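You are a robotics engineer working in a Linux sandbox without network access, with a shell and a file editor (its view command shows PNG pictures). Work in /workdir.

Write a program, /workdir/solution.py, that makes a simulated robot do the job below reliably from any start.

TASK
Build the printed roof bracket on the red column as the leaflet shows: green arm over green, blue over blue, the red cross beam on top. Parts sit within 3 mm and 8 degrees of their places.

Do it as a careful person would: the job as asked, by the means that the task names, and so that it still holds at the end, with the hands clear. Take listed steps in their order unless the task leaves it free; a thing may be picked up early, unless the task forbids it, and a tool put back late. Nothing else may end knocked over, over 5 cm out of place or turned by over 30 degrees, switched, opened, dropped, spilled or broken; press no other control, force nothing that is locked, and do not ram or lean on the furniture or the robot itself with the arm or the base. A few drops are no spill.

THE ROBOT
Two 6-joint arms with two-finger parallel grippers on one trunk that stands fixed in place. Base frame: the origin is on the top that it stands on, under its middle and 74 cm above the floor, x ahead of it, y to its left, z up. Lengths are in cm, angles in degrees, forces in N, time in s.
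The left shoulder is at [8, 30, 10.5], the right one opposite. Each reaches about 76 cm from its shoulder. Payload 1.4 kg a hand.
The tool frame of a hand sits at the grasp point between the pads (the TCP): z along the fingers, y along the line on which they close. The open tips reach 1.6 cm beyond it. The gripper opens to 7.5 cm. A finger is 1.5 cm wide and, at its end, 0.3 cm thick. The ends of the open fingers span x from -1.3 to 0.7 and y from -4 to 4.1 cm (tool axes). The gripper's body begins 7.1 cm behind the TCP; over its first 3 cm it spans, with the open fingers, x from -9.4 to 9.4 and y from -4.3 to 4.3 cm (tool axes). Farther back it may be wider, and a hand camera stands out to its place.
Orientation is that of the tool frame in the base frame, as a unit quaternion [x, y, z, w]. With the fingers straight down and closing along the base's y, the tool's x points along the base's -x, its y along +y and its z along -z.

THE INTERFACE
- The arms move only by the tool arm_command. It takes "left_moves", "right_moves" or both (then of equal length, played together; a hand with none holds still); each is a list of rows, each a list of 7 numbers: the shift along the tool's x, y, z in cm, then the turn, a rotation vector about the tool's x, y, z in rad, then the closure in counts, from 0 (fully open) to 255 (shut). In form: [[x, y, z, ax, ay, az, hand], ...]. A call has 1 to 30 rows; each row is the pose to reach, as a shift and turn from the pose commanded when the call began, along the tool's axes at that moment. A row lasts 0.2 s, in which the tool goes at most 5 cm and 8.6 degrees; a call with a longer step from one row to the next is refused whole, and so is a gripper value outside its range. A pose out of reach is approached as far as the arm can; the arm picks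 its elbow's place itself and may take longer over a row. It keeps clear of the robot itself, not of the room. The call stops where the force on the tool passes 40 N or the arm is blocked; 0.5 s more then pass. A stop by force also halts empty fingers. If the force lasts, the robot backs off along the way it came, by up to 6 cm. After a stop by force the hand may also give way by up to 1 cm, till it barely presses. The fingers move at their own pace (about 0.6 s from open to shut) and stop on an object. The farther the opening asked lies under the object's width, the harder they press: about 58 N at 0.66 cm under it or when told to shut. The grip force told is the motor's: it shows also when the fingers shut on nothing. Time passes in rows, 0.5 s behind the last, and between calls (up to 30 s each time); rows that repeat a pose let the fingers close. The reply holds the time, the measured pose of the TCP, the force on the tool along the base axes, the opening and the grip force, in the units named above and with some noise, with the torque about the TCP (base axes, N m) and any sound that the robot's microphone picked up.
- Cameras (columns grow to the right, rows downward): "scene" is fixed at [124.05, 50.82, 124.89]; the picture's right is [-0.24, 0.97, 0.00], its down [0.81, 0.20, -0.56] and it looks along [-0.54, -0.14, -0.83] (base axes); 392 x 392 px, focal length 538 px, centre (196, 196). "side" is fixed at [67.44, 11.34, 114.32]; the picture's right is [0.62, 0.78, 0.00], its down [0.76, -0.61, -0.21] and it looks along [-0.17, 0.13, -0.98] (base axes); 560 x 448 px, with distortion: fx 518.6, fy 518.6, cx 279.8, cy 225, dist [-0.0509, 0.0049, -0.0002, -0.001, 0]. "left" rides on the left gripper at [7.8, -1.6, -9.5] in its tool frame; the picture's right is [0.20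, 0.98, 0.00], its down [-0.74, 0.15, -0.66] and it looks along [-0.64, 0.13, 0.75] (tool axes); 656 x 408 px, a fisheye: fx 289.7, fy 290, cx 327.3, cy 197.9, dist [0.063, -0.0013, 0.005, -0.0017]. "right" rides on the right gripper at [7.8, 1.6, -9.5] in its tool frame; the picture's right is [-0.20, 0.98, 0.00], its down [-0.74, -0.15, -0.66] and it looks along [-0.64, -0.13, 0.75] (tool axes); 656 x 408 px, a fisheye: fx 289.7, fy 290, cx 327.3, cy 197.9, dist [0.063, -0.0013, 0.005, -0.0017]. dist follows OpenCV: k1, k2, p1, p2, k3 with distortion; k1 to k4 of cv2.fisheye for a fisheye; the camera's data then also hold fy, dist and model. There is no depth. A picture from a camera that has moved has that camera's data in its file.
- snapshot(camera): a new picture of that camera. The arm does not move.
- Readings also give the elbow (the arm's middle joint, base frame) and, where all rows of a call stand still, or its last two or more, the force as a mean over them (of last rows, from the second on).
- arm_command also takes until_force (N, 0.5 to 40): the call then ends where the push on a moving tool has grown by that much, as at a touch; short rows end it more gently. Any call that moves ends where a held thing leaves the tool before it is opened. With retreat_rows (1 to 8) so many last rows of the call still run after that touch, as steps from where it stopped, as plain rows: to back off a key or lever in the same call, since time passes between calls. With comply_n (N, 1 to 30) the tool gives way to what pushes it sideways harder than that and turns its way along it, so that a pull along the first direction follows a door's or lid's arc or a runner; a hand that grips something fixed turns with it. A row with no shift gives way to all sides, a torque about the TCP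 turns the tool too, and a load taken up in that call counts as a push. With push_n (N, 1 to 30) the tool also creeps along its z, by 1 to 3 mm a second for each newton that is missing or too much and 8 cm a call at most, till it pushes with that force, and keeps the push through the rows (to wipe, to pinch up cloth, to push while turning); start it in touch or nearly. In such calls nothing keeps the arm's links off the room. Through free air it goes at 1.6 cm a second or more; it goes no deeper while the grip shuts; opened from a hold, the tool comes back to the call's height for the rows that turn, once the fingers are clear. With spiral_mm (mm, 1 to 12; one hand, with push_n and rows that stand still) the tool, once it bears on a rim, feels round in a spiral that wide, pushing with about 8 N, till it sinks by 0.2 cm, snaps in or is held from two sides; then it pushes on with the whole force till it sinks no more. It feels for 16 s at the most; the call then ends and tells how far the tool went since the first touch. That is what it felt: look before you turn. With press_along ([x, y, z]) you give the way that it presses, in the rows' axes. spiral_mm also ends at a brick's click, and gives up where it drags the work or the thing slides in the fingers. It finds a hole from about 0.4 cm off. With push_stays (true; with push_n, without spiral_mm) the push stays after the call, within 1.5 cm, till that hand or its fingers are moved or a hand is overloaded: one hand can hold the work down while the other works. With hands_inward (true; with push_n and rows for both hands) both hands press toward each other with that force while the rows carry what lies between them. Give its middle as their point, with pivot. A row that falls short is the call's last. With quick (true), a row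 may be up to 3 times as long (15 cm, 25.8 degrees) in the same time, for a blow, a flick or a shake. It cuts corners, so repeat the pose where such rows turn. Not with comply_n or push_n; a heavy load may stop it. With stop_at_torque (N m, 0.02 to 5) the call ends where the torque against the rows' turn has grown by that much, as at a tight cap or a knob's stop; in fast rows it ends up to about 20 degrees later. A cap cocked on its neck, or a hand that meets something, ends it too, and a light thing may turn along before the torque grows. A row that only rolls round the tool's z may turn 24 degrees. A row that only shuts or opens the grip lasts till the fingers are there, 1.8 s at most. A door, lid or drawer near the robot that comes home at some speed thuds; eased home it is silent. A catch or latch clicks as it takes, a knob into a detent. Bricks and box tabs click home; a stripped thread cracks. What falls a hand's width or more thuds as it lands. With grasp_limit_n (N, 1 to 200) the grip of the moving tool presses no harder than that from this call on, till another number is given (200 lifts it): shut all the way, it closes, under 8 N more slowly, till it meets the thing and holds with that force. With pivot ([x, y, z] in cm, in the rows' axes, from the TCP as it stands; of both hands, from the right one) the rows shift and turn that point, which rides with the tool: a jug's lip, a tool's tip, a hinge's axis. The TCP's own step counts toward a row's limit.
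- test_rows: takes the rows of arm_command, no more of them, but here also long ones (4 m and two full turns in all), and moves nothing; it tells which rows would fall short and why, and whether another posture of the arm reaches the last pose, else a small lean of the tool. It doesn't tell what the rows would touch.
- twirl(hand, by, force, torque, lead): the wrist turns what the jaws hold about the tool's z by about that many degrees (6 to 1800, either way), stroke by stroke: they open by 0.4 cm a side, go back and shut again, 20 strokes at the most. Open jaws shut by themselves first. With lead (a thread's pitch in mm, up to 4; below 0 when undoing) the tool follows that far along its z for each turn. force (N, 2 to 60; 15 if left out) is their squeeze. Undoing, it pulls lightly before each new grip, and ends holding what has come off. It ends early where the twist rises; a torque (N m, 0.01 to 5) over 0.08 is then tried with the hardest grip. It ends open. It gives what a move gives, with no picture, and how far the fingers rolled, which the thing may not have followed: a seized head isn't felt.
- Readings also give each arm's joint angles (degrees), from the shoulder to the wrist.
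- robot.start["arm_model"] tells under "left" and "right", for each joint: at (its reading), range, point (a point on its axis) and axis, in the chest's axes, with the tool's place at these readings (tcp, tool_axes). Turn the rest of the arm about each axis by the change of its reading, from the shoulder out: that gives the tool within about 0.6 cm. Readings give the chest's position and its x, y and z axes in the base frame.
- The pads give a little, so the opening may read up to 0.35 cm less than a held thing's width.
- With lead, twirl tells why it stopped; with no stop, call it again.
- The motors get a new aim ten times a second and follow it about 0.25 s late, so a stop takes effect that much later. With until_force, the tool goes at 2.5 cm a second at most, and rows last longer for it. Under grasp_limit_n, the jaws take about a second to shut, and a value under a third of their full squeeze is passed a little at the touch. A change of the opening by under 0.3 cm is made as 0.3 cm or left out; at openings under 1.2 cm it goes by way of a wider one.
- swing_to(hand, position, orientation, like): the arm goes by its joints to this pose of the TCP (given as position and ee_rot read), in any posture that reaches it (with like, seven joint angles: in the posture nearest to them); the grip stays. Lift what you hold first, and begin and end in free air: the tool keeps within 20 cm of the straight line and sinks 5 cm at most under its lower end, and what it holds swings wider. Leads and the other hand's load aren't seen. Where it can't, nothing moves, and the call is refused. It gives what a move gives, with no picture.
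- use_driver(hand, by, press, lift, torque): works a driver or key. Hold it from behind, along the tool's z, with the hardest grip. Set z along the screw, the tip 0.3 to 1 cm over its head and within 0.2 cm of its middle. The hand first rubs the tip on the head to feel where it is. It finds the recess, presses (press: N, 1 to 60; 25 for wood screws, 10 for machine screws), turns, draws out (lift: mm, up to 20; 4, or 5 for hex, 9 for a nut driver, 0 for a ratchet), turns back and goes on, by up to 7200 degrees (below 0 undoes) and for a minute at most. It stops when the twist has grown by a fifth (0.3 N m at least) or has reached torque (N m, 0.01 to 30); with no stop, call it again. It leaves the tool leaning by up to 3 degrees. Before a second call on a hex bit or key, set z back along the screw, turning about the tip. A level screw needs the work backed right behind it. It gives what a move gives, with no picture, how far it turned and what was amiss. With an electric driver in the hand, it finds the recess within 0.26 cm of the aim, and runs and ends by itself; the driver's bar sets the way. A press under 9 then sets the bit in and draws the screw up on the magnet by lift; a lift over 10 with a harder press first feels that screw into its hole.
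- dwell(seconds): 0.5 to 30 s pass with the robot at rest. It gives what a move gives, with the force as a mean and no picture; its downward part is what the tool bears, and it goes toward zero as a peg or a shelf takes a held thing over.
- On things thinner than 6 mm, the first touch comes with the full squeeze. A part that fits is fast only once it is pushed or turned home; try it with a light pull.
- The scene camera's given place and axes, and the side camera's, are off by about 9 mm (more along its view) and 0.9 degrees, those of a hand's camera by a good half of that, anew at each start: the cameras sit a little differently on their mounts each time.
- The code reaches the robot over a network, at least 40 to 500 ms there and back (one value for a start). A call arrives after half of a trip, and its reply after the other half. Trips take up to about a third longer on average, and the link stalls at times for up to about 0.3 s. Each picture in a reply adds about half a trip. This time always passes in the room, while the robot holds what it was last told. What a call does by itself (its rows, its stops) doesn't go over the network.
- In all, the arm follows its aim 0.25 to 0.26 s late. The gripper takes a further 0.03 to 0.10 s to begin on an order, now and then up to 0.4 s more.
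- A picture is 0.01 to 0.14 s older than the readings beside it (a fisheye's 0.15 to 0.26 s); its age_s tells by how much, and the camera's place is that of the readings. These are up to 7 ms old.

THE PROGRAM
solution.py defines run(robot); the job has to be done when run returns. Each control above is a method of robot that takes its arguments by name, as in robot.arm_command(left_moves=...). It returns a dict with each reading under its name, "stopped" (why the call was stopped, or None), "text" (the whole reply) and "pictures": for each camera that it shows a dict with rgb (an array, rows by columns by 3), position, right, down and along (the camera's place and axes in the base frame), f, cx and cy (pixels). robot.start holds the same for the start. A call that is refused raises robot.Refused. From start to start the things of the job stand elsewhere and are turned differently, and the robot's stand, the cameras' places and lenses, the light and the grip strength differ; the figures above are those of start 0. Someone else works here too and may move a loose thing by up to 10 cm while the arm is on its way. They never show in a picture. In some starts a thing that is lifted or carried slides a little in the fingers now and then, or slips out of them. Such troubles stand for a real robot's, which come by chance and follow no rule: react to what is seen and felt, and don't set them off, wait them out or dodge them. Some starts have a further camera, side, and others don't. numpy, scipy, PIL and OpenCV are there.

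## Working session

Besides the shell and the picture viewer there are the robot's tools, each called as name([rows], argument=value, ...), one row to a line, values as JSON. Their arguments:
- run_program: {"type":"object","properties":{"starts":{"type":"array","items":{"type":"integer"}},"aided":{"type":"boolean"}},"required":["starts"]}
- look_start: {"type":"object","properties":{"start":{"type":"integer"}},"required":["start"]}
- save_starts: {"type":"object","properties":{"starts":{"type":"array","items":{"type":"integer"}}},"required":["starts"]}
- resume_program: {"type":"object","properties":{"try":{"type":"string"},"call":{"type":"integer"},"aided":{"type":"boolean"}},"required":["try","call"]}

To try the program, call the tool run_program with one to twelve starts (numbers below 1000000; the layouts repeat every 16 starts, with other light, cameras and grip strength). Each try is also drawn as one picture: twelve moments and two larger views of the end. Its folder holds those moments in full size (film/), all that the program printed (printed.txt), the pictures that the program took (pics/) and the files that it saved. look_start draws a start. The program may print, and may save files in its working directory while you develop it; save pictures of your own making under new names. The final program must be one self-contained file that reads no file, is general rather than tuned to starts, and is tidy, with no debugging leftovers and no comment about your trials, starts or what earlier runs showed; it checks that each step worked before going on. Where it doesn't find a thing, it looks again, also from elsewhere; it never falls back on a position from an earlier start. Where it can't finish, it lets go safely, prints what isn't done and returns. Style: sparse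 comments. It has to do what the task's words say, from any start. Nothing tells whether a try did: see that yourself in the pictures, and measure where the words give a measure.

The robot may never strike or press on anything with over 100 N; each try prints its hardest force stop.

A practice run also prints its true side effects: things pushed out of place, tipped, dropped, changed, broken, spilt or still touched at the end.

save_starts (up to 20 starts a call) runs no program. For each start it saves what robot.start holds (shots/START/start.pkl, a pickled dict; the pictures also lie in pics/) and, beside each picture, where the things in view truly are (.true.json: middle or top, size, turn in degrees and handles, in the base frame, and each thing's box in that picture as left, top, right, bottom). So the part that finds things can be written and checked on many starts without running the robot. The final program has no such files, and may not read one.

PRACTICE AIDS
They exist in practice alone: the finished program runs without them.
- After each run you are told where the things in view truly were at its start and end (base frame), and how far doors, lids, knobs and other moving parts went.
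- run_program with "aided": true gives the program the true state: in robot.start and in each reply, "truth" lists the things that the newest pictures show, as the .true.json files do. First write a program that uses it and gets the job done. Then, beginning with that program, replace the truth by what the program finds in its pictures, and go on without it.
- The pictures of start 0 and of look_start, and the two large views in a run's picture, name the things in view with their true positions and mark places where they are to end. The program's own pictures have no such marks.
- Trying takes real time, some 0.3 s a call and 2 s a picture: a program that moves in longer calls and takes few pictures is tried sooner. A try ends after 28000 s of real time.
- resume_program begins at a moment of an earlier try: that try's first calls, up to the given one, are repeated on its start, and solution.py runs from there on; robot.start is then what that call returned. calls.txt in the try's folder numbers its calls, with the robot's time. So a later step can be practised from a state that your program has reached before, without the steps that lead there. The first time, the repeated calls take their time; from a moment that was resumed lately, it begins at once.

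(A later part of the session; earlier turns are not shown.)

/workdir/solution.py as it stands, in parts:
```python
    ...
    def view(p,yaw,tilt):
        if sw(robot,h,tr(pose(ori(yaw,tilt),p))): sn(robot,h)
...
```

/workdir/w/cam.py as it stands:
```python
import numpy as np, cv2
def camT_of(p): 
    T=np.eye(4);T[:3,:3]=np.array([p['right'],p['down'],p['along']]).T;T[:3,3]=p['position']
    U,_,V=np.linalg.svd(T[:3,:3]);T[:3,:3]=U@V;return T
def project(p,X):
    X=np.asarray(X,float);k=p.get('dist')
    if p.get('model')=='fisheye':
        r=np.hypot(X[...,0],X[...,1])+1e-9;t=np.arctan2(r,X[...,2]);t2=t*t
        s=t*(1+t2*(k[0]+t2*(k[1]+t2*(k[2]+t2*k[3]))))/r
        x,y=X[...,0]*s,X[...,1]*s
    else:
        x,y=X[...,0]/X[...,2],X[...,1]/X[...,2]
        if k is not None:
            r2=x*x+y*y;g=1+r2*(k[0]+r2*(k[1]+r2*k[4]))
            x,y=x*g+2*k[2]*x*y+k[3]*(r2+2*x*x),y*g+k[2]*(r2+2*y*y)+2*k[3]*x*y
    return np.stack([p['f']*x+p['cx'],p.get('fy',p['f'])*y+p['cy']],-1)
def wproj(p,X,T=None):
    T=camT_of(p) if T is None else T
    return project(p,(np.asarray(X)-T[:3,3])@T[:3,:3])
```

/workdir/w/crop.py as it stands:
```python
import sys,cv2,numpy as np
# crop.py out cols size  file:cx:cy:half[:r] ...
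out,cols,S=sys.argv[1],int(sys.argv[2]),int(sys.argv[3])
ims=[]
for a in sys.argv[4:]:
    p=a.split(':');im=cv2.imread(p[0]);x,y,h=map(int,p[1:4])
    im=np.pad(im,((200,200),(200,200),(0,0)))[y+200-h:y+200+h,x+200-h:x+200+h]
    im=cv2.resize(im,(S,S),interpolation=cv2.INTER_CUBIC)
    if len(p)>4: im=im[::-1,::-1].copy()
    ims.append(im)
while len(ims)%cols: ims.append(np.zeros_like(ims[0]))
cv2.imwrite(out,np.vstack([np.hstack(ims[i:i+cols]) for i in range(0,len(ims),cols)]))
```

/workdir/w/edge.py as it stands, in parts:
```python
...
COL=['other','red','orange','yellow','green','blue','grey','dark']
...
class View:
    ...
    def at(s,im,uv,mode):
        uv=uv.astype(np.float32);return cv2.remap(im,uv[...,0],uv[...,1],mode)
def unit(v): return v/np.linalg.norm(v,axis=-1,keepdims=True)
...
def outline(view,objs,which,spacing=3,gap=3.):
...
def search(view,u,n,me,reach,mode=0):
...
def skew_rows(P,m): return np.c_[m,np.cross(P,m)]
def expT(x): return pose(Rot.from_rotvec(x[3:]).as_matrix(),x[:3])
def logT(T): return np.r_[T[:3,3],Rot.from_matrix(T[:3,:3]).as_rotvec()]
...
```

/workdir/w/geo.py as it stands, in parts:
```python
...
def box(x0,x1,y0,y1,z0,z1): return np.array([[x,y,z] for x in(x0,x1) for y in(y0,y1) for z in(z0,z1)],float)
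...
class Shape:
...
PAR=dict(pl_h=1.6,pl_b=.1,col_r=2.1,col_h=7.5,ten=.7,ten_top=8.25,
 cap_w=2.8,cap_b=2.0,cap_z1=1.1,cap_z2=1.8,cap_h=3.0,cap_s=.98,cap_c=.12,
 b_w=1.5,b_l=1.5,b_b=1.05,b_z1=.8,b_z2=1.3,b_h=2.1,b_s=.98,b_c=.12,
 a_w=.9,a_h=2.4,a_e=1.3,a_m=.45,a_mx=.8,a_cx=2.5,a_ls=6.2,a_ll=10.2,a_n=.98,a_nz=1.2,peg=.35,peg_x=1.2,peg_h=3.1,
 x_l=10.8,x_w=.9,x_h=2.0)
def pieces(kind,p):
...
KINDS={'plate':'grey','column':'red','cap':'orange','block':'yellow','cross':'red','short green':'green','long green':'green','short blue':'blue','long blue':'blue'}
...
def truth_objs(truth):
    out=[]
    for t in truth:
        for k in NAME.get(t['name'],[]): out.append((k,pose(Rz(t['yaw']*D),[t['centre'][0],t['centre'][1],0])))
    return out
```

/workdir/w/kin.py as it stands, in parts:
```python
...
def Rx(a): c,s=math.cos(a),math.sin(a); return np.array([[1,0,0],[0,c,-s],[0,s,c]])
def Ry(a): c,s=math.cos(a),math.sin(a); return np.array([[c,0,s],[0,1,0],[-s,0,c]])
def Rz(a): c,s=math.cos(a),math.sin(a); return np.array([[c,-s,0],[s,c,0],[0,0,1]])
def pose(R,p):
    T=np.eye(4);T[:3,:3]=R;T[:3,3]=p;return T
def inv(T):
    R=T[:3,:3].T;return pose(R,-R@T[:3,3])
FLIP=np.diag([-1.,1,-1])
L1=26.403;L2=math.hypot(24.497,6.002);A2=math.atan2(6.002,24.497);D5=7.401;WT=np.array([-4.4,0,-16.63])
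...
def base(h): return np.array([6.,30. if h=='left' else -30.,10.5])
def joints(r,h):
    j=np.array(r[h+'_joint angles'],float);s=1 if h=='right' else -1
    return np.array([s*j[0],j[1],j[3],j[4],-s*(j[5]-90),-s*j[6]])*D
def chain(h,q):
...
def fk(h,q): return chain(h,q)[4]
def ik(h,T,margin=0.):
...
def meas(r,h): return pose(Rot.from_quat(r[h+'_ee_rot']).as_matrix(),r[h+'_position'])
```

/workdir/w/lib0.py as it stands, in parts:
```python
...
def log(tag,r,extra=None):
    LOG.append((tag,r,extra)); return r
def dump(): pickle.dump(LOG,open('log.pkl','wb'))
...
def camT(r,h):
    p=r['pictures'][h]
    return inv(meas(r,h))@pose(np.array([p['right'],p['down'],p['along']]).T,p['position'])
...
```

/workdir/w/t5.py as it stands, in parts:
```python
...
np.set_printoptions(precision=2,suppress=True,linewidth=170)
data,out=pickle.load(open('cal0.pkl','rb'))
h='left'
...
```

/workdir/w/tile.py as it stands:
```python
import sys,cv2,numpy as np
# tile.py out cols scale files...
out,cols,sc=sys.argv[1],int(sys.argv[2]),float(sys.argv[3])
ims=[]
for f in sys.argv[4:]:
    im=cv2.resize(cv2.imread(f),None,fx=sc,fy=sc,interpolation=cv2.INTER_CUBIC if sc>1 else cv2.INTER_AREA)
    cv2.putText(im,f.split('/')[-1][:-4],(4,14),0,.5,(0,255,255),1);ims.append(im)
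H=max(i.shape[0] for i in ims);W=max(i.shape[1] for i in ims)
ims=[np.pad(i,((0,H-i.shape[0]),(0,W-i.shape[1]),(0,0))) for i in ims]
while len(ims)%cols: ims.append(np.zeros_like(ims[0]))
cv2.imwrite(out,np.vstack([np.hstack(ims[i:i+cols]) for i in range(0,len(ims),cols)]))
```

run_program(starts=[0], aided=true)

```text
start 0: the program ran to its end; ended at 142 s after 133 calls; force stops 0; side effects: none; picture: runs/007_start0/film.png
truly, at the start (base frame, cm): column base middle [45.7, 35.3, 4.1], turned 47.0 degrees; cap block middle [27.4, -5.2, 1.5], turned -67.0 degrees; short green arm middle [42.2, 10.0, 1.6], turned 160.0 degrees; short blue arm middle [55.7, 22.5, 1.6], turned 134.0 degrees; bearing block middle [22.0, 7.1, 1.1], turned -74.0 degrees; bearing block middle [34.0, 7.7, 1.1], turned -26.0 degrees; bearing block middle [47.1, 21.4, 1.1], turned -22.0 degrees; bearing block middle [30.7, 33.3, 1.1], turned -31.0 degrees; long green arm middle [19.4, 22.6, 1.6], turned 25.0 degrees; long blue arm middle [32.1, 19.0, 1.6], turned 59.0 degrees; bearing block middle [57.2, 27.9, 1.1], turned -170.0 degrees; bearing block middle [33.8, 44.2, 1.1], turned 157.0 degrees; bearing block middle [74.4, 36.8, 1.1], turned 119.0 degrees; bearing block middle [71.3, 32.4, 1.1], turned 58.0 degrees; cross beam middle [61.1, 51.3, 1.0], turned 85.0 degrees; leaflet middle [27.0, 60.3, 13.3], turned 46.0 degrees
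truly, at the end (base frame, cm): column base middle [45.7, 35.3, 4.1], turned 47.0 degrees; cap block middle [27.1, -5.4, 1.5], turned -68.0 degrees; short green arm middle [42.3, 10.2, 1.6], turned 156.0 degrees; short blue arm middle [55.7, 22.5, 1.6], turned 134.0 degrees; bearing block middle [22.0, 7.1, 1.1], turned -74.0 degrees; bearing block middle [34.2, 8.1, 1.1], turned -26.0 degrees; bearing block middle [47.1, 21.4, 1.1], turned -22.0 degrees; bearing block middle [30.7, 33.3, 1.1], turned -31.0 degrees; long green arm middle [19.4, 22.6, 1.6], turned 25.0 degrees; long blue arm middle [32.1, 19.0, 1.6], turned 59.0 degrees; bearing block middle [57.2, 27.9, 1.1], turned -170.0 degrees; bearing block middle [33.8, 44.2, 1.1], turned 157.0 degrees; bearing block middle [74.4, 36.8, 1.1], turned 119.0 degrees; bearing block middle [71.3, 32.4, 1.1], turned 58.0 degrees; cross beam middle [61.1, 51.3, 1.0], turned 85.0 degrees
0.005600879270995872 [ 36.36034767 -44.95794371 157.41519544  -5.58897982  12.37099158
  95.59932963] [ 32.13363825 -11.64777029  18.65009713]
time_s: 95.1
left_position: [33.69, 7.21, 2.32]
left_ee_rot: [0.201, 0.979, -0.02, 0.011]
left_wrist_force: [1.8, -1.4, 0.7]
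left_mean force: [1.23, -1.06, 0.63]
left_torque: [0.01, 0.02, 0.0]
left_finger_gap: 2.99
left_grasp_force: 15.4
left_joint angles: [37.0, 29.5, 0.0, 90.5, 57.9, 88.4, 13.8]
left_elbow: [17.99, 20.99, 33.49]
right_position: [32.16, -11.62, 18.78]
right_ee_rot: [0.755, -0.265, 0.218, -0.559]
right_wrist_force: [-0.2, 0.2, -0.3]
right_mean force: [0.67, -0.18, 0.17]
right_torque: [0.03, 0.02, 0.0]
right_finger_gap: 7.51
right_grasp_force: 0.0
right_joint angles: [36.3, -45.0, 0.0, 157.3, -5.6, 77.5, -95.6]
right_elbow: [-7.4, -39.91, 29.19]
left joints allow a turn about the tool's z of: [140.0, -100.0]
chest position: [-0.0, -0.0, 10.49]
chest axes: [[1.0, 0.0, 0.0], [0.0, 1.0, 0.0], [0.0, 0.0, 1.0]]
2.99 15.5
refused [30. -9. 15.] it found no way there; nothing moved
refused [27.19762951 -5.69378737  7.79778054] it found no way there; nothing moved
0.0 0.1
```

```bash
cd /workdir; ls runs/007_start0/pics/*right.png; python3 w/tile.py w/a.png 3 1 $(ls runs/007_start0/pics/*right.png | sed -n '2,10p')
```

```text
runs/007_start0/pics/000_right.png
runs/007_start0/pics/081_right.png
runs/007_start0/pics/084_right.png
runs/007_start0/pics/088_right.png
runs/007_start0/pics/091_right.png
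runs/007_start0/pics/095_right.png
runs/007_start0/pics/098_right.png
runs/007_start0/pics/115_right.png
runs/007_start0/pics/119_right.png
runs/007_start0/pics/124_right.png
runs/007_start0/pics/145_right.png
runs/007_start0/pics/150_right.png
runs/007_start0/pics/154_right.png
```

View /workdir/w/a.png

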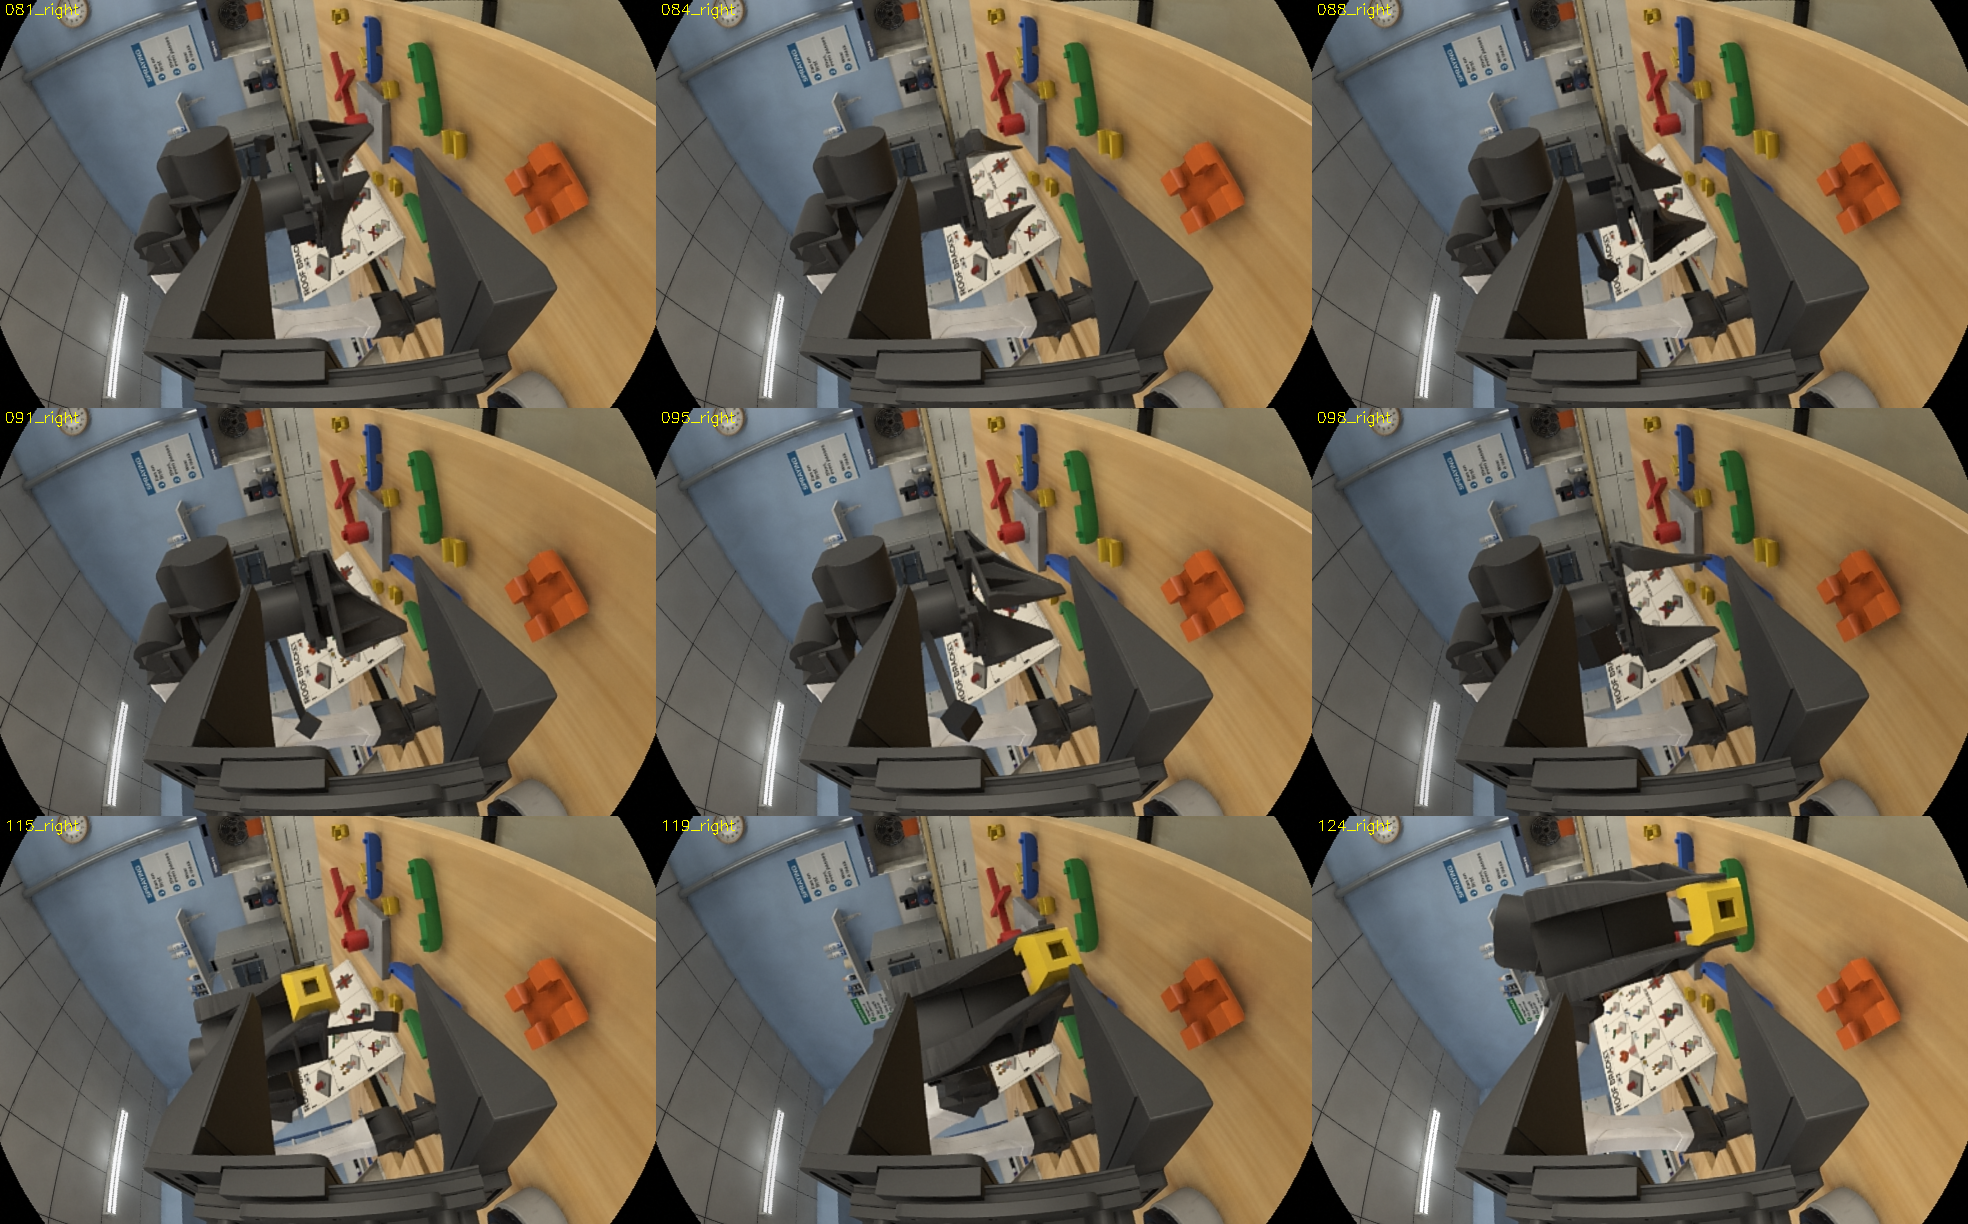

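```bash
cd /workdir/w; cat > t6.py <<'E'
import pickle
from edge import *
np.set_printoptions(precision=2,suppress=True,linewidth=170)
L=pickle.load(open('../runs/007_start0/log.pkl','rb'))
S=[];last=None
for t,r,e in L:
    if t in('move','swing'): last=r
    if t=='snap': S.append((e,r['pictures'][e],last))
O=truth_objs(L[0][1]['truth'])
SH={k:Shape(pieces(k,PAR)) for k in KINDS}
def fit(view,Tc,O):
    for reach in (30,30,20,10,5,3,2):
        Ti=inv(Tc);ob=[(SH[k],COL.index(KINDS[k]),Ti@T) for k,T in O]
        own,idx,u,n,d,me=outline(view,ob,[i for i in range(len(O)) if O[i][0]!='plate' or reach<10])
        pos,ok,con=search(view,u,n,me,reach)
        P=(u*d[:,None])[ok];m=(n-u*(pos/view.f)[:,None])[ok];x=np.zeros(6)
        J=-skew_rows(P,m)*(view.f/d[ok])[:,None];r0=-pos[ok]
        W=np.diag([1/.5]*3+[1/.1]*3)**2*reach**2
        for it in range(8):
            r=r0+J@x;w=1/(1+(r/(.3*reach))**2)
            x=-np.linalg.solve(J.T@(J*w[:,None])+W*.1,J.T@(w*r0))
        Tc=Tc@expT(x)
    return Tc,ok.mean(),np.median(np.abs(r))
kx,C0=pickle.load(open('k0.pkl','rb'))
R=[s for s in S if s[0]=='right']
Tc,a,b=fit(View(R[3][1]),camT_of(R[3][1]),O);print(a,b,logT(inv(camT_of(R[3][1]))@Tc))
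def ortho(p,Tt,ax,x0,x1,z0,z1,at,sc=28):
    a=np.arange(x0,x1,1/sc);z=np.arange(z0,z1,1/sc);A,Z=np.meshgrid(a,z)
    X=np.stack([A,0*A+at,Z] if ax==0 else [0*A+at,A,Z],-1)
    M=inv(Tc)@Tt;uv=project(p,X@M[:3,:3].T+M[:3,3]).astype(np.float32)
    im=cv2.remap(p['rgb'][:,:,::-1],uv[...,0],uv[...,1],cv2.INTER_CUBIC);im=(255*(im/255)**.6).astype(np.uint8)
    for g in range(x0,x1,2):
        cv2.line(im,((g-x0)*sc,0),((g-x0)*sc,8),(0,0,255));cv2.putText(im,str(g),((g-x0)*sc,20),0,.4,(0,0,255))
        for k in range(z0,z1,2): cv2.circle(im,((g-x0)*sc,(k-z0)*sc),1,(0,0,255),-1)
    for k in range(z0,z1,2): cv2.putText(im,str(k),(0,(k-z0)*sc),0,.4,(0,0,255))
    print('cam in tool',inv(M)[:3,3]);return im
def tool(r): return fk('left',joints(r,'left')+kx[:6]*D)
ims=[ortho(R[3][1],tool(R[3][2]),0,-14,12,-22,4,-4),ortho(R[5][1],tool(R[5][2]),1,-12,12,-22,4,0),ortho(R[1][1],tool(R[1][2]),1,-12,12,-22,4,-7)]
cv2.imwrite('a.png',np.hstack(ims))
pickle.dump((S,Tc),open('s7.pkl','wb'))
E
python3 t6.py; cd ..; P=runs/007_start0/pics; python3 w/crop.py w/b.png 3 450 $P/115_right.png:311:176:45 $P/119_right.png:392:142:50 $P/124_right.png:402:95:50
```

```text
0.7112561174551386 0.26617354107076263 [-1.06  1.4   0.26  0.02 -0.   -0.05]
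cam in tool [ -7.52 -31.34  -9.58]
cam in tool [25.51 -9.97 -9.58]
cam in tool [-35.77   3.12  -9.67]
```

View /workdir/w/a.png

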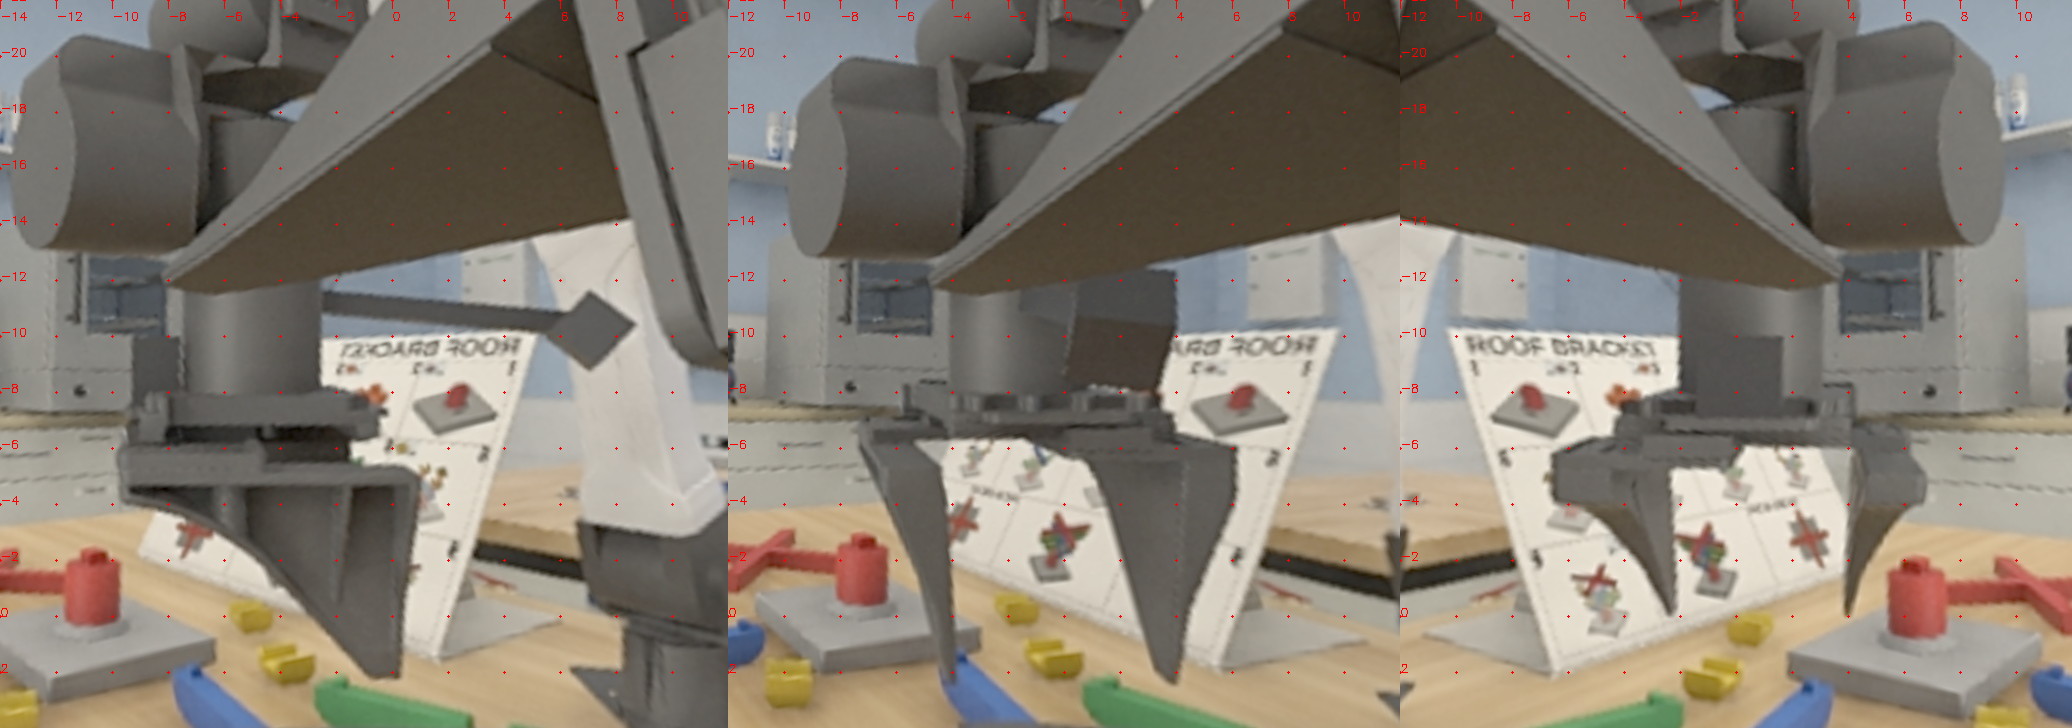

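View /workdir/w/b.png

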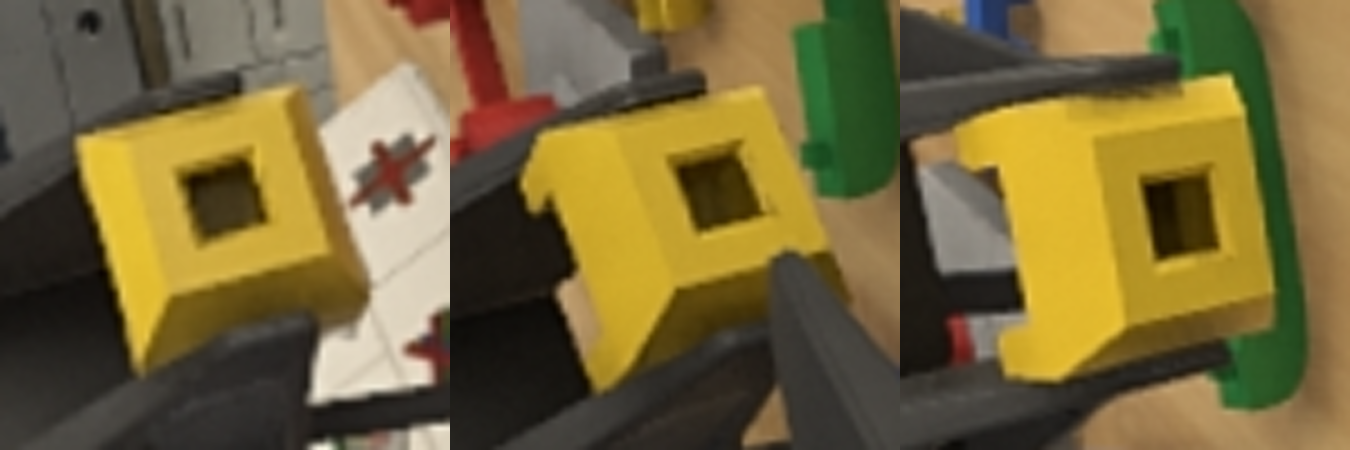

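```bash
cd /workdir/w; cat >> edge.py <<'E'
CHROMA=np.array([[0,0,0],[.68,.17,.15],[.62,.26,.12],[.5,.41,.09],[.2,.56,.24],[.16,.28,.56],[.36,.33,.31],[.36,.33,.31]],np.float32)
def fine(view,u,n,me,reach,mode=0,lum=1.):
    s=np.arange(-reach-3,reach+3.01,.5);N=len(u);ar=np.arange(N)
    uv=project(view.p,u[:,None]+(s/view.f)[:,None]*n[:,None])
    pr=view.at(view.img,uv,cv2.INTER_LINEAR);val=view.at(view.valid,uv,cv2.INTER_NEAREST)
    ch=(pr+2)/(pr.sum(2,keepdims=True)+6);dc=np.linalg.norm(ch-CHROMA[me][:,None],axis=2)
    c=np.arange(6,len(s)-6)
    sc=(dc[:,c+2]+dc[:,c+3]-dc[:,c-2]-dc[:,c-3])/2
    j=(sc*(1-.3*(s[c]/(reach+.5))**2)).argmax(1);ok=sc[ar,j]>.035;j=c[j]
    ok&=(val[ar,j-6]>0)&(val[ar,j+6]>0)&(dc[ar,j-5]<np.where(me==6,.08,np.where(me==3,.11,.27)))
    pos=s[j];w=np.arange(-2.5,2.51,.5)
    for it in range(3):
        pr=view.at(view.img,project(view.p,u[:,None]+((pos[:,None]+w)/view.f)[...,None]*n[:,None]),cv2.INTER_LINEAR)
        if mode&2: pr=255*(pr/255)**2.2
        a=pr[:,:2].mean(1);b=pr[:,-2:].mean(1);dv=b-a
        if mode&1:
            ua=unit(a+1e-3);dv=dv-.9*ua*(dv*ua).sum(1)[:,None]
        con=((b-a)*dv).sum(1)+1e-6
        be=((pr-a[:,None])*dv[:,None]).sum(2)/con[:,None]
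        pos=pos+np.clip((.5-be[:,2:-2]).sum(1)*.5,-1,1)
    con=con/(np.linalg.norm(dv,axis=1)+1e-6)
    ok&=(con>(6 if mode&2 else 12))&(np.abs(pos-s[j])<1.5)
    return pos,ok,con
def finger(g,side):
    v=np.array([[.3,0,1.6],[-.6,0,1.6],[.3,.3,1.6],[-.6,.3,1.6],[.9,0,-5.5],[.9,2.3,-5.5],[-7,0,-5.5],[-7,2.3,-5.5]])
    v[:,1]=(v[:,1]+g/2)*side;return v
E
cat > ba.py <<'E'
import pickle,sys,time,geo
from edge import *
import scipy.sparse as sp
np.set_printoptions(precision=2,suppress=True,linewidth=170)
MODE=int(sys.argv[1])
data,out=pickle.load(open('cal0.pkl','rb'));S,_=pickle.load(open('s7.pkl','rb'));kx,C0=pickle.load(open('k0.pkl','rb'))
pics=[(p,r) for p,r,c,pv in data]+[(p,r) for e,p,r in S[:20]]
V=[View(p) for p,r in pics];CM=C0@expT(np.r_[kx[6:9],kx[9:]*D])
Tp=[fk('left',joints(r,'left')+kx[:6]*D)@CM for p,r in pics]
O=truth_objs(data[0][1]['truth']);O0=[T for k,T in O]
par=dict(PAR);par.update(col_h=7.2,col_r=2.15,ten_top=8.2,b_b=1.1)
try: par,TC,O=pickle.load(open('ba.pkl','rb'));first=False
except: TC=list(out)+Tp[38:];first=True
names=list(PAR);NS=len(names);NO=len(O);NV=len(V)
tie=[i-1 if k=='column' else i for i,(k,T) in enumerate(O)]
FS=Shape([finger(7.5,1)*[1,1,1],finger(7.5,-1),box(-9.5,0,-7,7,-8,-5)]);bias=0
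fm=np.median(np.array([v.img.max(2) for v in V]),0)<100;fm&=np.percentile(np.array([v.img.max(2) for v in V]),85,axis=0)<115
fm=cv2.dilate(fm.astype(np.uint8),np.ones((3,3)))
for v in V: v.valid[fm>0]=0
for it,reach in enumerate(([14,10,6,4,3] if first else [3])+[2,2,1.5,1.5]):
    SH={k:Shape(pieces(k,par)) for k in KINDS}
    dV={k:np.stack([(np.vstack(pieces(k,{**par,nm:par[nm]+1e-3}))-SH[k].V)/1e-3 for nm in names],-1) for k in KINDS}
    N=NS+1+3*NO+6*NV;Js=[];rs=[];info=[]
    for vi,view in enumerate(V):
        Ti=inv(TC[vi]);ob=[(SH[k],COL.index(KINDS[k]),Ti@T) for k,T in O]
        own,idx,u,n,d,me=outline(view,ob,range(NO))
        pos,ok,con=search(view,u,n,me,reach) if reach>4 else fine(view,u,n,me,reach,MODE)
        own,idx,u,n,d,pos,con=[a[ok] for a in(own,idx,u,n,d,pos,con)]
        P=u*d[:,None];m=(n-u*(pos/view.f)[:,None])*(view.f/d)[:,None]
        J=np.zeros((len(P),N));J[:,NS]=1
        o=NS+1+3*NO+6*vi;J[:,o:o+6]=-skew_rows(P,m)
        for i in set(own):
            k=own==i;sh,_,T=ob[i];ml=m[k]@T[:3,:3];ii=idx[k];dv=dV[O[i][0]]
            J[k,:NS]=np.einsum('ni,nij->nj',ml,dv[sh.a[ii]]*(1-sh.t[ii,None])+dv[sh.b[ii]]*sh.t[ii,None])
            o=NS+1+3*tie[i];J[k,o:o+3]=skew_rows(sh.P[ii],ml)[:,[0,1,5]]
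        Js.append(sp.csr_matrix(J));rs.append(bias-pos);info.append(np.c_[np.full(len(P),vi),own,con,d])
    J=sp.vstack(Js).tocsr();r0=np.concatenate(rs);info=np.vstack(info)
    sg=np.r_[[.02 if nm in('b_w','b_l','b_h','cap_w','cap_h','a_w','a_ls','a_ll','peg_h','x_l','x_h','ten_top') else .2 for nm in names],.5,np.tile([.03,.03,.3*D],NO),np.tile([1,1,1,3*D,3*D,3*D],NV)]
    e=np.r_[[par[n]-PAR[n] for n in names],bias,np.concatenate([logT(inv(a)@T)[[0,1,5]] for a,(k,T) in zip(O0,O)]),np.concatenate([logT(inv(a)@b) for a,b in zip(Tp,TC)])]
    x=np.zeros(N)
    for k in range(6):
        r=r0+J@x;w=1/(1+(r/(.3*reach))**2)/max(1,reach/2)**2
        H=(J.T@J.multiply(w[:,None])).toarray()+np.diag(sg**-2.);x=-np.linalg.solve(H,J.T@(w*r0)+e/sg**2)
    for i,nm in enumerate(names): par[nm]+=x[i]
    bias+=x[NS]
    O=[(k,T@expT(np.r_[x[o:o+2],0,0,0,x[o+2]])) for i,(k,T) in enumerate(O) for o in[NS+1+3*tie[i]]]
    TC=[T@expT(x[NS+1+3*NO+6*i:][:6]) for i,T in enumerate(TC)]
r=r0+J@x;Cv=np.linalg.inv(H);sd=np.sqrt(np.diag(Cv))
print('n',len(r),'mad',np.median(np.abs(r))*1.48,'bias',bias)
print(' '.join(f'{n}={par[n]:.3f}({sd[i]*1000:.0f})' for i,n in enumerate(names)))
print({k:round(1.48*np.median(np.abs(r[np.isin(info[:,1],[i for i in range(NO) if O[i][0]==k])])),2) for k in KINDS})
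pickle.dump((par,TC,O),open('ba.pkl','wb'))
pickle.dump((pics,TC,[Cv[o:o+6,o:o+6] for i in range(NV) for o in[NS+1+3*NO+6*i]]),open('ba_out.pkl','wb'))
E
rm -f ba.pkl; time python3 ba.py 0; python3 ba.py 1; python3 ba.py 2; python3 ba.py 3;  python3 ba.py 0
```

```text
n 28687 mad 0.2499123657510347 bias -0.22910677820232367
pl_h=2.264(12) pl_b=0.220(14) col_r=2.182(4) col_h=7.170(11) ten=0.799(10) ten_top=8.244(10) cap_w=2.801(5) cap_b=2.125(14) cap_z1=1.193(25) cap_z2=1.812(17) cap_h=3.007(12) cap_s=0.938(9) cap_c=0.181(23) b_w=1.515(3) b_l=1.505(3) b_b=1.034(6) b_z1=0.814(9) b_z2=1.221(8) b_h=2.112(6) b_s=0.937(6) b_c=0.162(13) a_w=0.910(2) a_h=2.410(5) a_e=1.231(15) a_m=0.466(18) a_mx=0.569(22) a_cx=1.897(36) a_ls=6.197(5) a_ll=10.198(6) a_n=0.962(6) a_nz=1.194(8) peg=0.398(6) peg_x=1.392(9) peg_h=3.090(8) x_l=10.796(9) x_w=0.867(4) x_h=1.992(8)
{'plate': np.float64(0.4), 'column': np.float64(0.35), 'cap': np.float64(0.28), 'block': np.float64(0.36), 'cross': np.float64(0.19), 'short green': np.float64(0.23), 'long green': np.float64(0.18), 'short blue': np.float64(0.24), 'long blue': np.float64(0.18)}
n 29426 mad 0.23809302834429963 bias -0.26060349179821113
pl_h=2.242(12) pl_b=0.187(14) col_r=2.182(4) col_h=7.165(10) ten=0.799(10) ten_top=8.245(10) cap_w=2.803(5) cap_b=2.127(14) cap_z1=1.312(29) cap_z2=1.796(17) cap_h=2.995(11) cap_s=0.935(10) cap_c=0.188(23) b_w=1.515(3) b_l=1.502(3) b_b=1.029(5) b_z1=0.819(9) b_z2=1.219(7) b_h=2.100(6) b_s=0.936(6) b_c=0.160(13) a_w=0.909(2) a_h=2.407(5) a_e=1.221(15) a_m=0.459(18) a_mx=0.577(22) a_cx=1.900(33) a_ls=6.196(5) a_ll=10.196(6) a_n=0.970(6) a_nz=1.195(8) peg=0.399(6) peg_x=1.394(9) peg_h=3.087(8) x_l=10.792(9) x_w=0.866(4) x_h=1.987(8)
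{'plate': np.float64(0.35), 'column': np.float64(0.32), 'cap': np.float64(0.33), 'block': np.float64(0.35), 'cross': np.float64(0.17), 'short green': np.float64(0.22), 'long green': np.float64(0.15), 'short blue': np.float64(0.23), 'long blue': np.float64(0.17)}
n 27570 mad 0.2668826848738631 bias 0.01011014177478666
pl_h=2.236(12) pl_b=0.215(15) col_r=2.190(4) col_h=7.184(11) ten=0.803(10) ten_top=8.248(11) cap_w=2.795(5) cap_b=2.103(15) cap_z1=1.201(26) cap_z2=1.819(17) cap_h=3.010(12) cap_s=0.937(9) cap_c=0.178(23) b_w=1.506(3) b_l=1.499(3) b_b=1.032(7) b_z1=0.834(10) b_z2=1.225(8) b_h=2.108(6) b_s=0.941(7) b_c=0.163(14) a_w=0.905(2) a_h=2.427(5) a_e=1.282(18) a_m=0.505(18) a_mx=0.502(21) a_cx=1.866(33) a_ls=6.202(5) a_ll=10.195(6) a_n=0.966(6) a_nz=1.194(8) peg=0.403(6) peg_x=1.396(9) peg_h=3.101(7) x_l=10.797(10) x_w=0.868(5) x_h=2.000(8)
{'plate': np.float64(0.39), 'column': np.float64(0.32), 'cap': np.float64(0.3), 'block': np.float64(0.41), 'cross': np.float64(0.22), 'short green': np.float64(0.26), 'long green': np.float64(0.22), 'short blue': np.float64(0.23), 'long blue': np.float64(0.17)}
n 28482 mad 0.24393082410819503 bias 0.04254040943366621
pl_h=2.205(11) pl_b=0.194(14) col_r=2.185(4) col_h=7.185(10) ten=0.802(11) ten_top=8.251(11) cap_w=2.796(5) cap_b=2.100(14) cap_z1=1.235(26) cap_z2=1.804(17) cap_h=3.000(11) cap_s=0.937(10) cap_c=0.201(23) b_w=1.505(3) b_l=1.501(3) b_b=1.031(7) b_z1=0.834(10) b_z2=1.221(8) b_h=2.103(6) b_s=0.944(7) b_c=0.155(13) a_w=0.905(2) a_h=2.422(5) a_e=1.286(19) a_m=0.516(17) a_mx=0.480(18) a_cx=1.846(31) a_ls=6.204(5) a_ll=10.197(6) a_n=0.965(6) a_nz=1.191(8) peg=0.402(6) peg_x=1.396(9) peg_h=3.098(7) x_l=10.800(9) x_w=0.868(4) x_h=1.998(8)
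{'plate': np.float64(0.31), 'column': np.float64(0.37), 'cap': np.float64(0.28), 'block': np.float64(0.34), 'cross': np.float64(0.19), 'short green': np.float64(0.25), 'long green': np.float64(0.2), 'short blue': np.float64(0.22), 'long blue': np.float64(0.17)}
n 28745 mad 0.251386030464921 bias -0.22650772488134008
pl_h=2.265(12) pl_b=0.222(14) col_r=2.182(4) col_h=7.169(11) ten=0.799(10) ten_top=8.244(10) cap_w=2.802(5) cap_b=2.125(14) cap_z1=1.194(26) cap_z2=1.812(17) cap_h=3.007(12) cap_s=0.938(9) cap_c=0.182(23) b_w=1.515(3) b_l=1.505(3) b_b=1.034(6) b_z1=0.814(9) b_z2=1.221(8) b_h=2.111(6) b_s=0.938(6) b_c=0.162(13) a_w=0.910(2) a_h=2.409(5) a_e=1.284(17) a_m=0.522(16) a_mx=0.488(19) a_cx=1.854(30) a_ls=6.199(5) a_ll=10.198(6) a_n=0.961(6) a_nz=1.194(8) peg=0.399(6) peg_x=1.391(9) peg_h=3.089(8) x_l=10.796(9) x_w=0.867(4) x_h=1.992(8)
{'plate': np.float64(0.4), 'column': np.float64(0.34), 'cap': np.float64(0.28), 'block': np.float64(0.36), 'cross': np.float64(0.19), 'short green': np.float64(0.24), 'long green': np.float64(0.18), 'short blue': np.float64(0.24), 'long blue': np.float64(0.17)}
real	0m11.032s
user	0m11.686s
sys	0m0.875s
```

```bash
cd /workdir/w
python3 ba.py 3 >/dev/null; cat > t7.py <<'E'
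import pickle
from edge import *
from scipy.optimize import least_squares
np.set_printoptions(precision=2,suppress=True,linewidth=170)
pics,TC,CV=pickle.load(open('ba_out.pkl','rb'));h='left'
A=np.array([logT(inv(meas(r,h))@camT_of(p)) for p,r in pics]);print(A[:38].std(0)*10,A[38:].std(0)*10,A[38:].mean(0))
C0=expT(A[38:].mean(0))
Q=[ik(h,camT_of(p)@inv(C0)) for p,r in pics]
print(np.std([(q-joints(r,h))/D for q,(p,r) in zip(Q[38:],pics[38:])],0))
def grav(q):
    def U(q):
        S,E,F,W,T=chain(h,q);return 9.8e-2*(1.4*(S[2]+E[2])/2+1.0*(E[2]+F[2])/2+.47*F[2]+.4*W[2]+.6*(T[:3,3]+T[:3,:3]@[-4.4,0,-9])[2])
    return np.array([(U(q+1e-4*e)-U(q))/1e-4 for e in np.eye(6)])
G=np.array([grav(q) for q in Q])
sgn=np.sign(np.diff(np.array(Q),axis=0,prepend=[Q[0]]))
floor=np.diag(np.r_[[.03]*3,[.05*D]*3])**2
Wt=[np.linalg.cholesky(np.linalg.inv(c*4+floor)).T for c in CV]
def fkx(q,g):
    # general geometric errors after each joint
    T=pose(np.eye(3),base(h))@expT(g[0])@pose(Rz(q[0]),[0,0,0])@pose(np.eye(3),[2,0,0])@expT(g[1])@pose(Ry(q[1]),[0,0,0])@pose(np.eye(3),[0,0,L1])@expT(g[2])@pose(Ry(q[2]-np.pi/2),[0,0,0])@pose(np.eye(3),[24.497,0,6.002])@expT(g[3])@pose(Ry(q[3]-np.pi/2),[0,0,0])@pose(np.eye(3),[0,0,-D5])@expT(g[4])@pose(Rx(q[4]),[0,0,0])@expT(g[5])@pose(Rz(q[5]),[0,0,0])
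    return T@pose(FLIP,WT)
def model(x,use):
    R=[]
    for i,(q,Tc) in enumerate(zip(Q,TC)):
        dq=x[:6]*D
        if 'grav' in use: dq=dq+x[12:18]*D*G[i]/[1,5,5,1,.5,.2]
        if 'scale' in use: dq=dq+x[18:24]*D*(q-np.mean(Q,0))
        if 'back' in use: dq=dq+x[24:30]*D*sgn[i]
        if 'sin' in use: dq=dq+x[66:72]*D*np.sin(q)+x[72:78]*D*np.cos(q)
        g=x[30:66].reshape(6,6)*[.2,.2,.2,.3*D,.3*D,.3*D] if 'geo' in use else np.zeros((6,6))
        R.append(logT(inv(fkx(q+dq,g)@C0@expT(np.r_[x[6:9],x[9:12]*D]))@Tc))
    return np.array(R)
for use in ([],['grav'],['scale'],['back'],['geo'],['grav','back'],['grav','back','scale'],['grav','back','sin'],['grav','back','geo']):
    s=least_squares(lambda x:np.r_[np.concatenate([w@e for w,e in zip(Wt,model(x,use))]),x/np.r_[[3]*6,[.5]*6,[1]*66]],np.zeros(78),max_nfev=6)
    R=model(s.x,use)/np.r_[[1]*3,[D]*3]
    print(use,round(s.cost),1.48*np.median(np.abs(R),0),'off',s.x[:6],'cam',s.x[6:12])
    for k,a,b in(('grav',12,18),('scale',18,24),('back',24,30),('geo',30,66),('sin',66,78)):
        if k in use: print('     ',k,s.x[a:b])
E
time python3 t7.py
```

```text
[0.38 0.41 0.43 0.02 0.02 0.03] [0.17 0.21 0.14 0.01 0.01 0.01] [ 7.74 -1.82 -9.58 -0.6  -0.49  1.3 ]
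[0.05 0.05 0.04 0.06 0.04 0.04]
[] 5994 [0.38 0.35 0.22 0.4  0.37 0.35] off [-0.47  1.28 -1.3   1.82  1.71 -2.32] cam [ 0.2   0.07 -0.74  0.24  0.16  0.17]
['grav'] 5226 [0.28 0.29 0.21 0.68 0.47 0.36] off [-0.43  2.35 -2.54  2.18  1.65 -2.36] cam [ 0.2  -0.06 -0.72 -0.03  0.14  0.16]
      grav [ 0.    0.48 -0.65 -0.24 -0.33  0.  ]
['scale'] 3534 [0.17 0.31 0.15 0.62 0.44 0.48] off [-0.35  1.71 -1.99  2.38  1.64 -2.4 ] cam [ 0.16 -0.02 -0.66 -0.12  0.18  0.21]
      scale [-1.12 -0.42  0.25 -0.16 -0.53  0.04]
['back'] 5606 [0.4  0.34 0.16 0.42 0.38 0.31] off [-0.41  1.33 -1.3   1.79  1.69 -2.35] cam [ 0.19  0.08 -0.75  0.23  0.17  0.19]
      back [-0.16 -0.08 -0.01  0.01  0.09 -0.04]
['geo'] 1265 [0.1  0.1  0.06 0.18 0.12 0.14] off [ 0.05  1.37 -1.06  3.07  0.98 -2.52] cam [ 0.2   0.25 -0.83 -0.03  0.16  0.18]
      geo [ 4.72 -1.28 -2.73  0.52 -4.91  0.    0.18 -0.1  -2.84  0.24  0.05  0.01  0.12 -0.1   0.33  0.38 -0.04 -0.45 -1.23 -0.1  -0.09  0.19  0.1  -0.59 -0.   -0.1   0.1   0.03
  0.1   0.67 -0.   -0.51  0.63  0.03  0.45 -0.08]
['grav', 'back'] 4802 [0.3  0.28 0.2  0.64 0.45 0.35] off [-0.37  2.34 -2.79  2.25  1.63 -2.39] cam [ 0.19 -0.08 -0.67 -0.08  0.16  0.18]
      grav [-0.    0.49 -0.86 -0.26 -0.79  0.  ]
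      back [-0.17 -0.04 -0.04 -0.03  0.16 -0.02]
['grav', 'back', 'scale'] 3242 [0.16 0.19 0.13 0.64 0.39 0.54] off [-0.33  4.89 -4.45  2.39  1.66 -2.39] cam [ 0.15 -0.07 -0.58 -0.16  0.18  0.21]
      grav [-0.    2.15 -2.24 -0.77  0.75 -0.  ]
      scale [-1.08  3.02  0.53  0.68 -1.35  0.06]
      back [-0.04 -0.07 -0.11 -0.09  0.07 -0.04]
['grav', 'back', 'sin'] 3166 [0.16 0.2  0.1  0.61 0.41 0.5 ] off [ 0.13  4.93 -5.11  3.56  0.1  -2.24] cam [ 0.15 -0.07 -0.57 -0.16  0.18  0.2 ]
      grav [ 0.    2.48 -2.83 -0.79 -0.36  0.  ]
      back [-0.05 -0.07 -0.11 -0.09  0.08 -0.04]
      sin [-0.91  3.77  0.   -0.4  -0.75  0.08 -0.85 -0.73 -0.69 -1.56  1.56 -0.21]
['grav', 'back', 'geo'] 1120 [0.08 0.09 0.05 0.09 0.09 0.08] off [ 0.06  0.62  1.    3.13  1.03 -2.37] cam [ 0.2   0.12 -0.71 -0.14  0.18  0.19]
      grav [-0.   -0.23  2.01 -1.01 -0.64 -0.  ]
      back [-0.06 -0.03 -0.03 -0.01 -0.02 -0.01]
      geo [ 4.73 -1.13 -2.57  0.46 -4.92  0.    1.52 -0.17 -2.68 -0.13  0.02  0.01 -0.02 -0.17  0.38  0.22  0.03 -0.52 -1.38 -0.17 -0.23  0.43  0.1  -0.46 -0.23 -0.18 -0.2   0.03
  0.06  0.09 -0.23 -0.49  0.49  0.03  0.79 -0.08]
real	0m38.222s
user	0m42.950s
sys	0m0.084s
```

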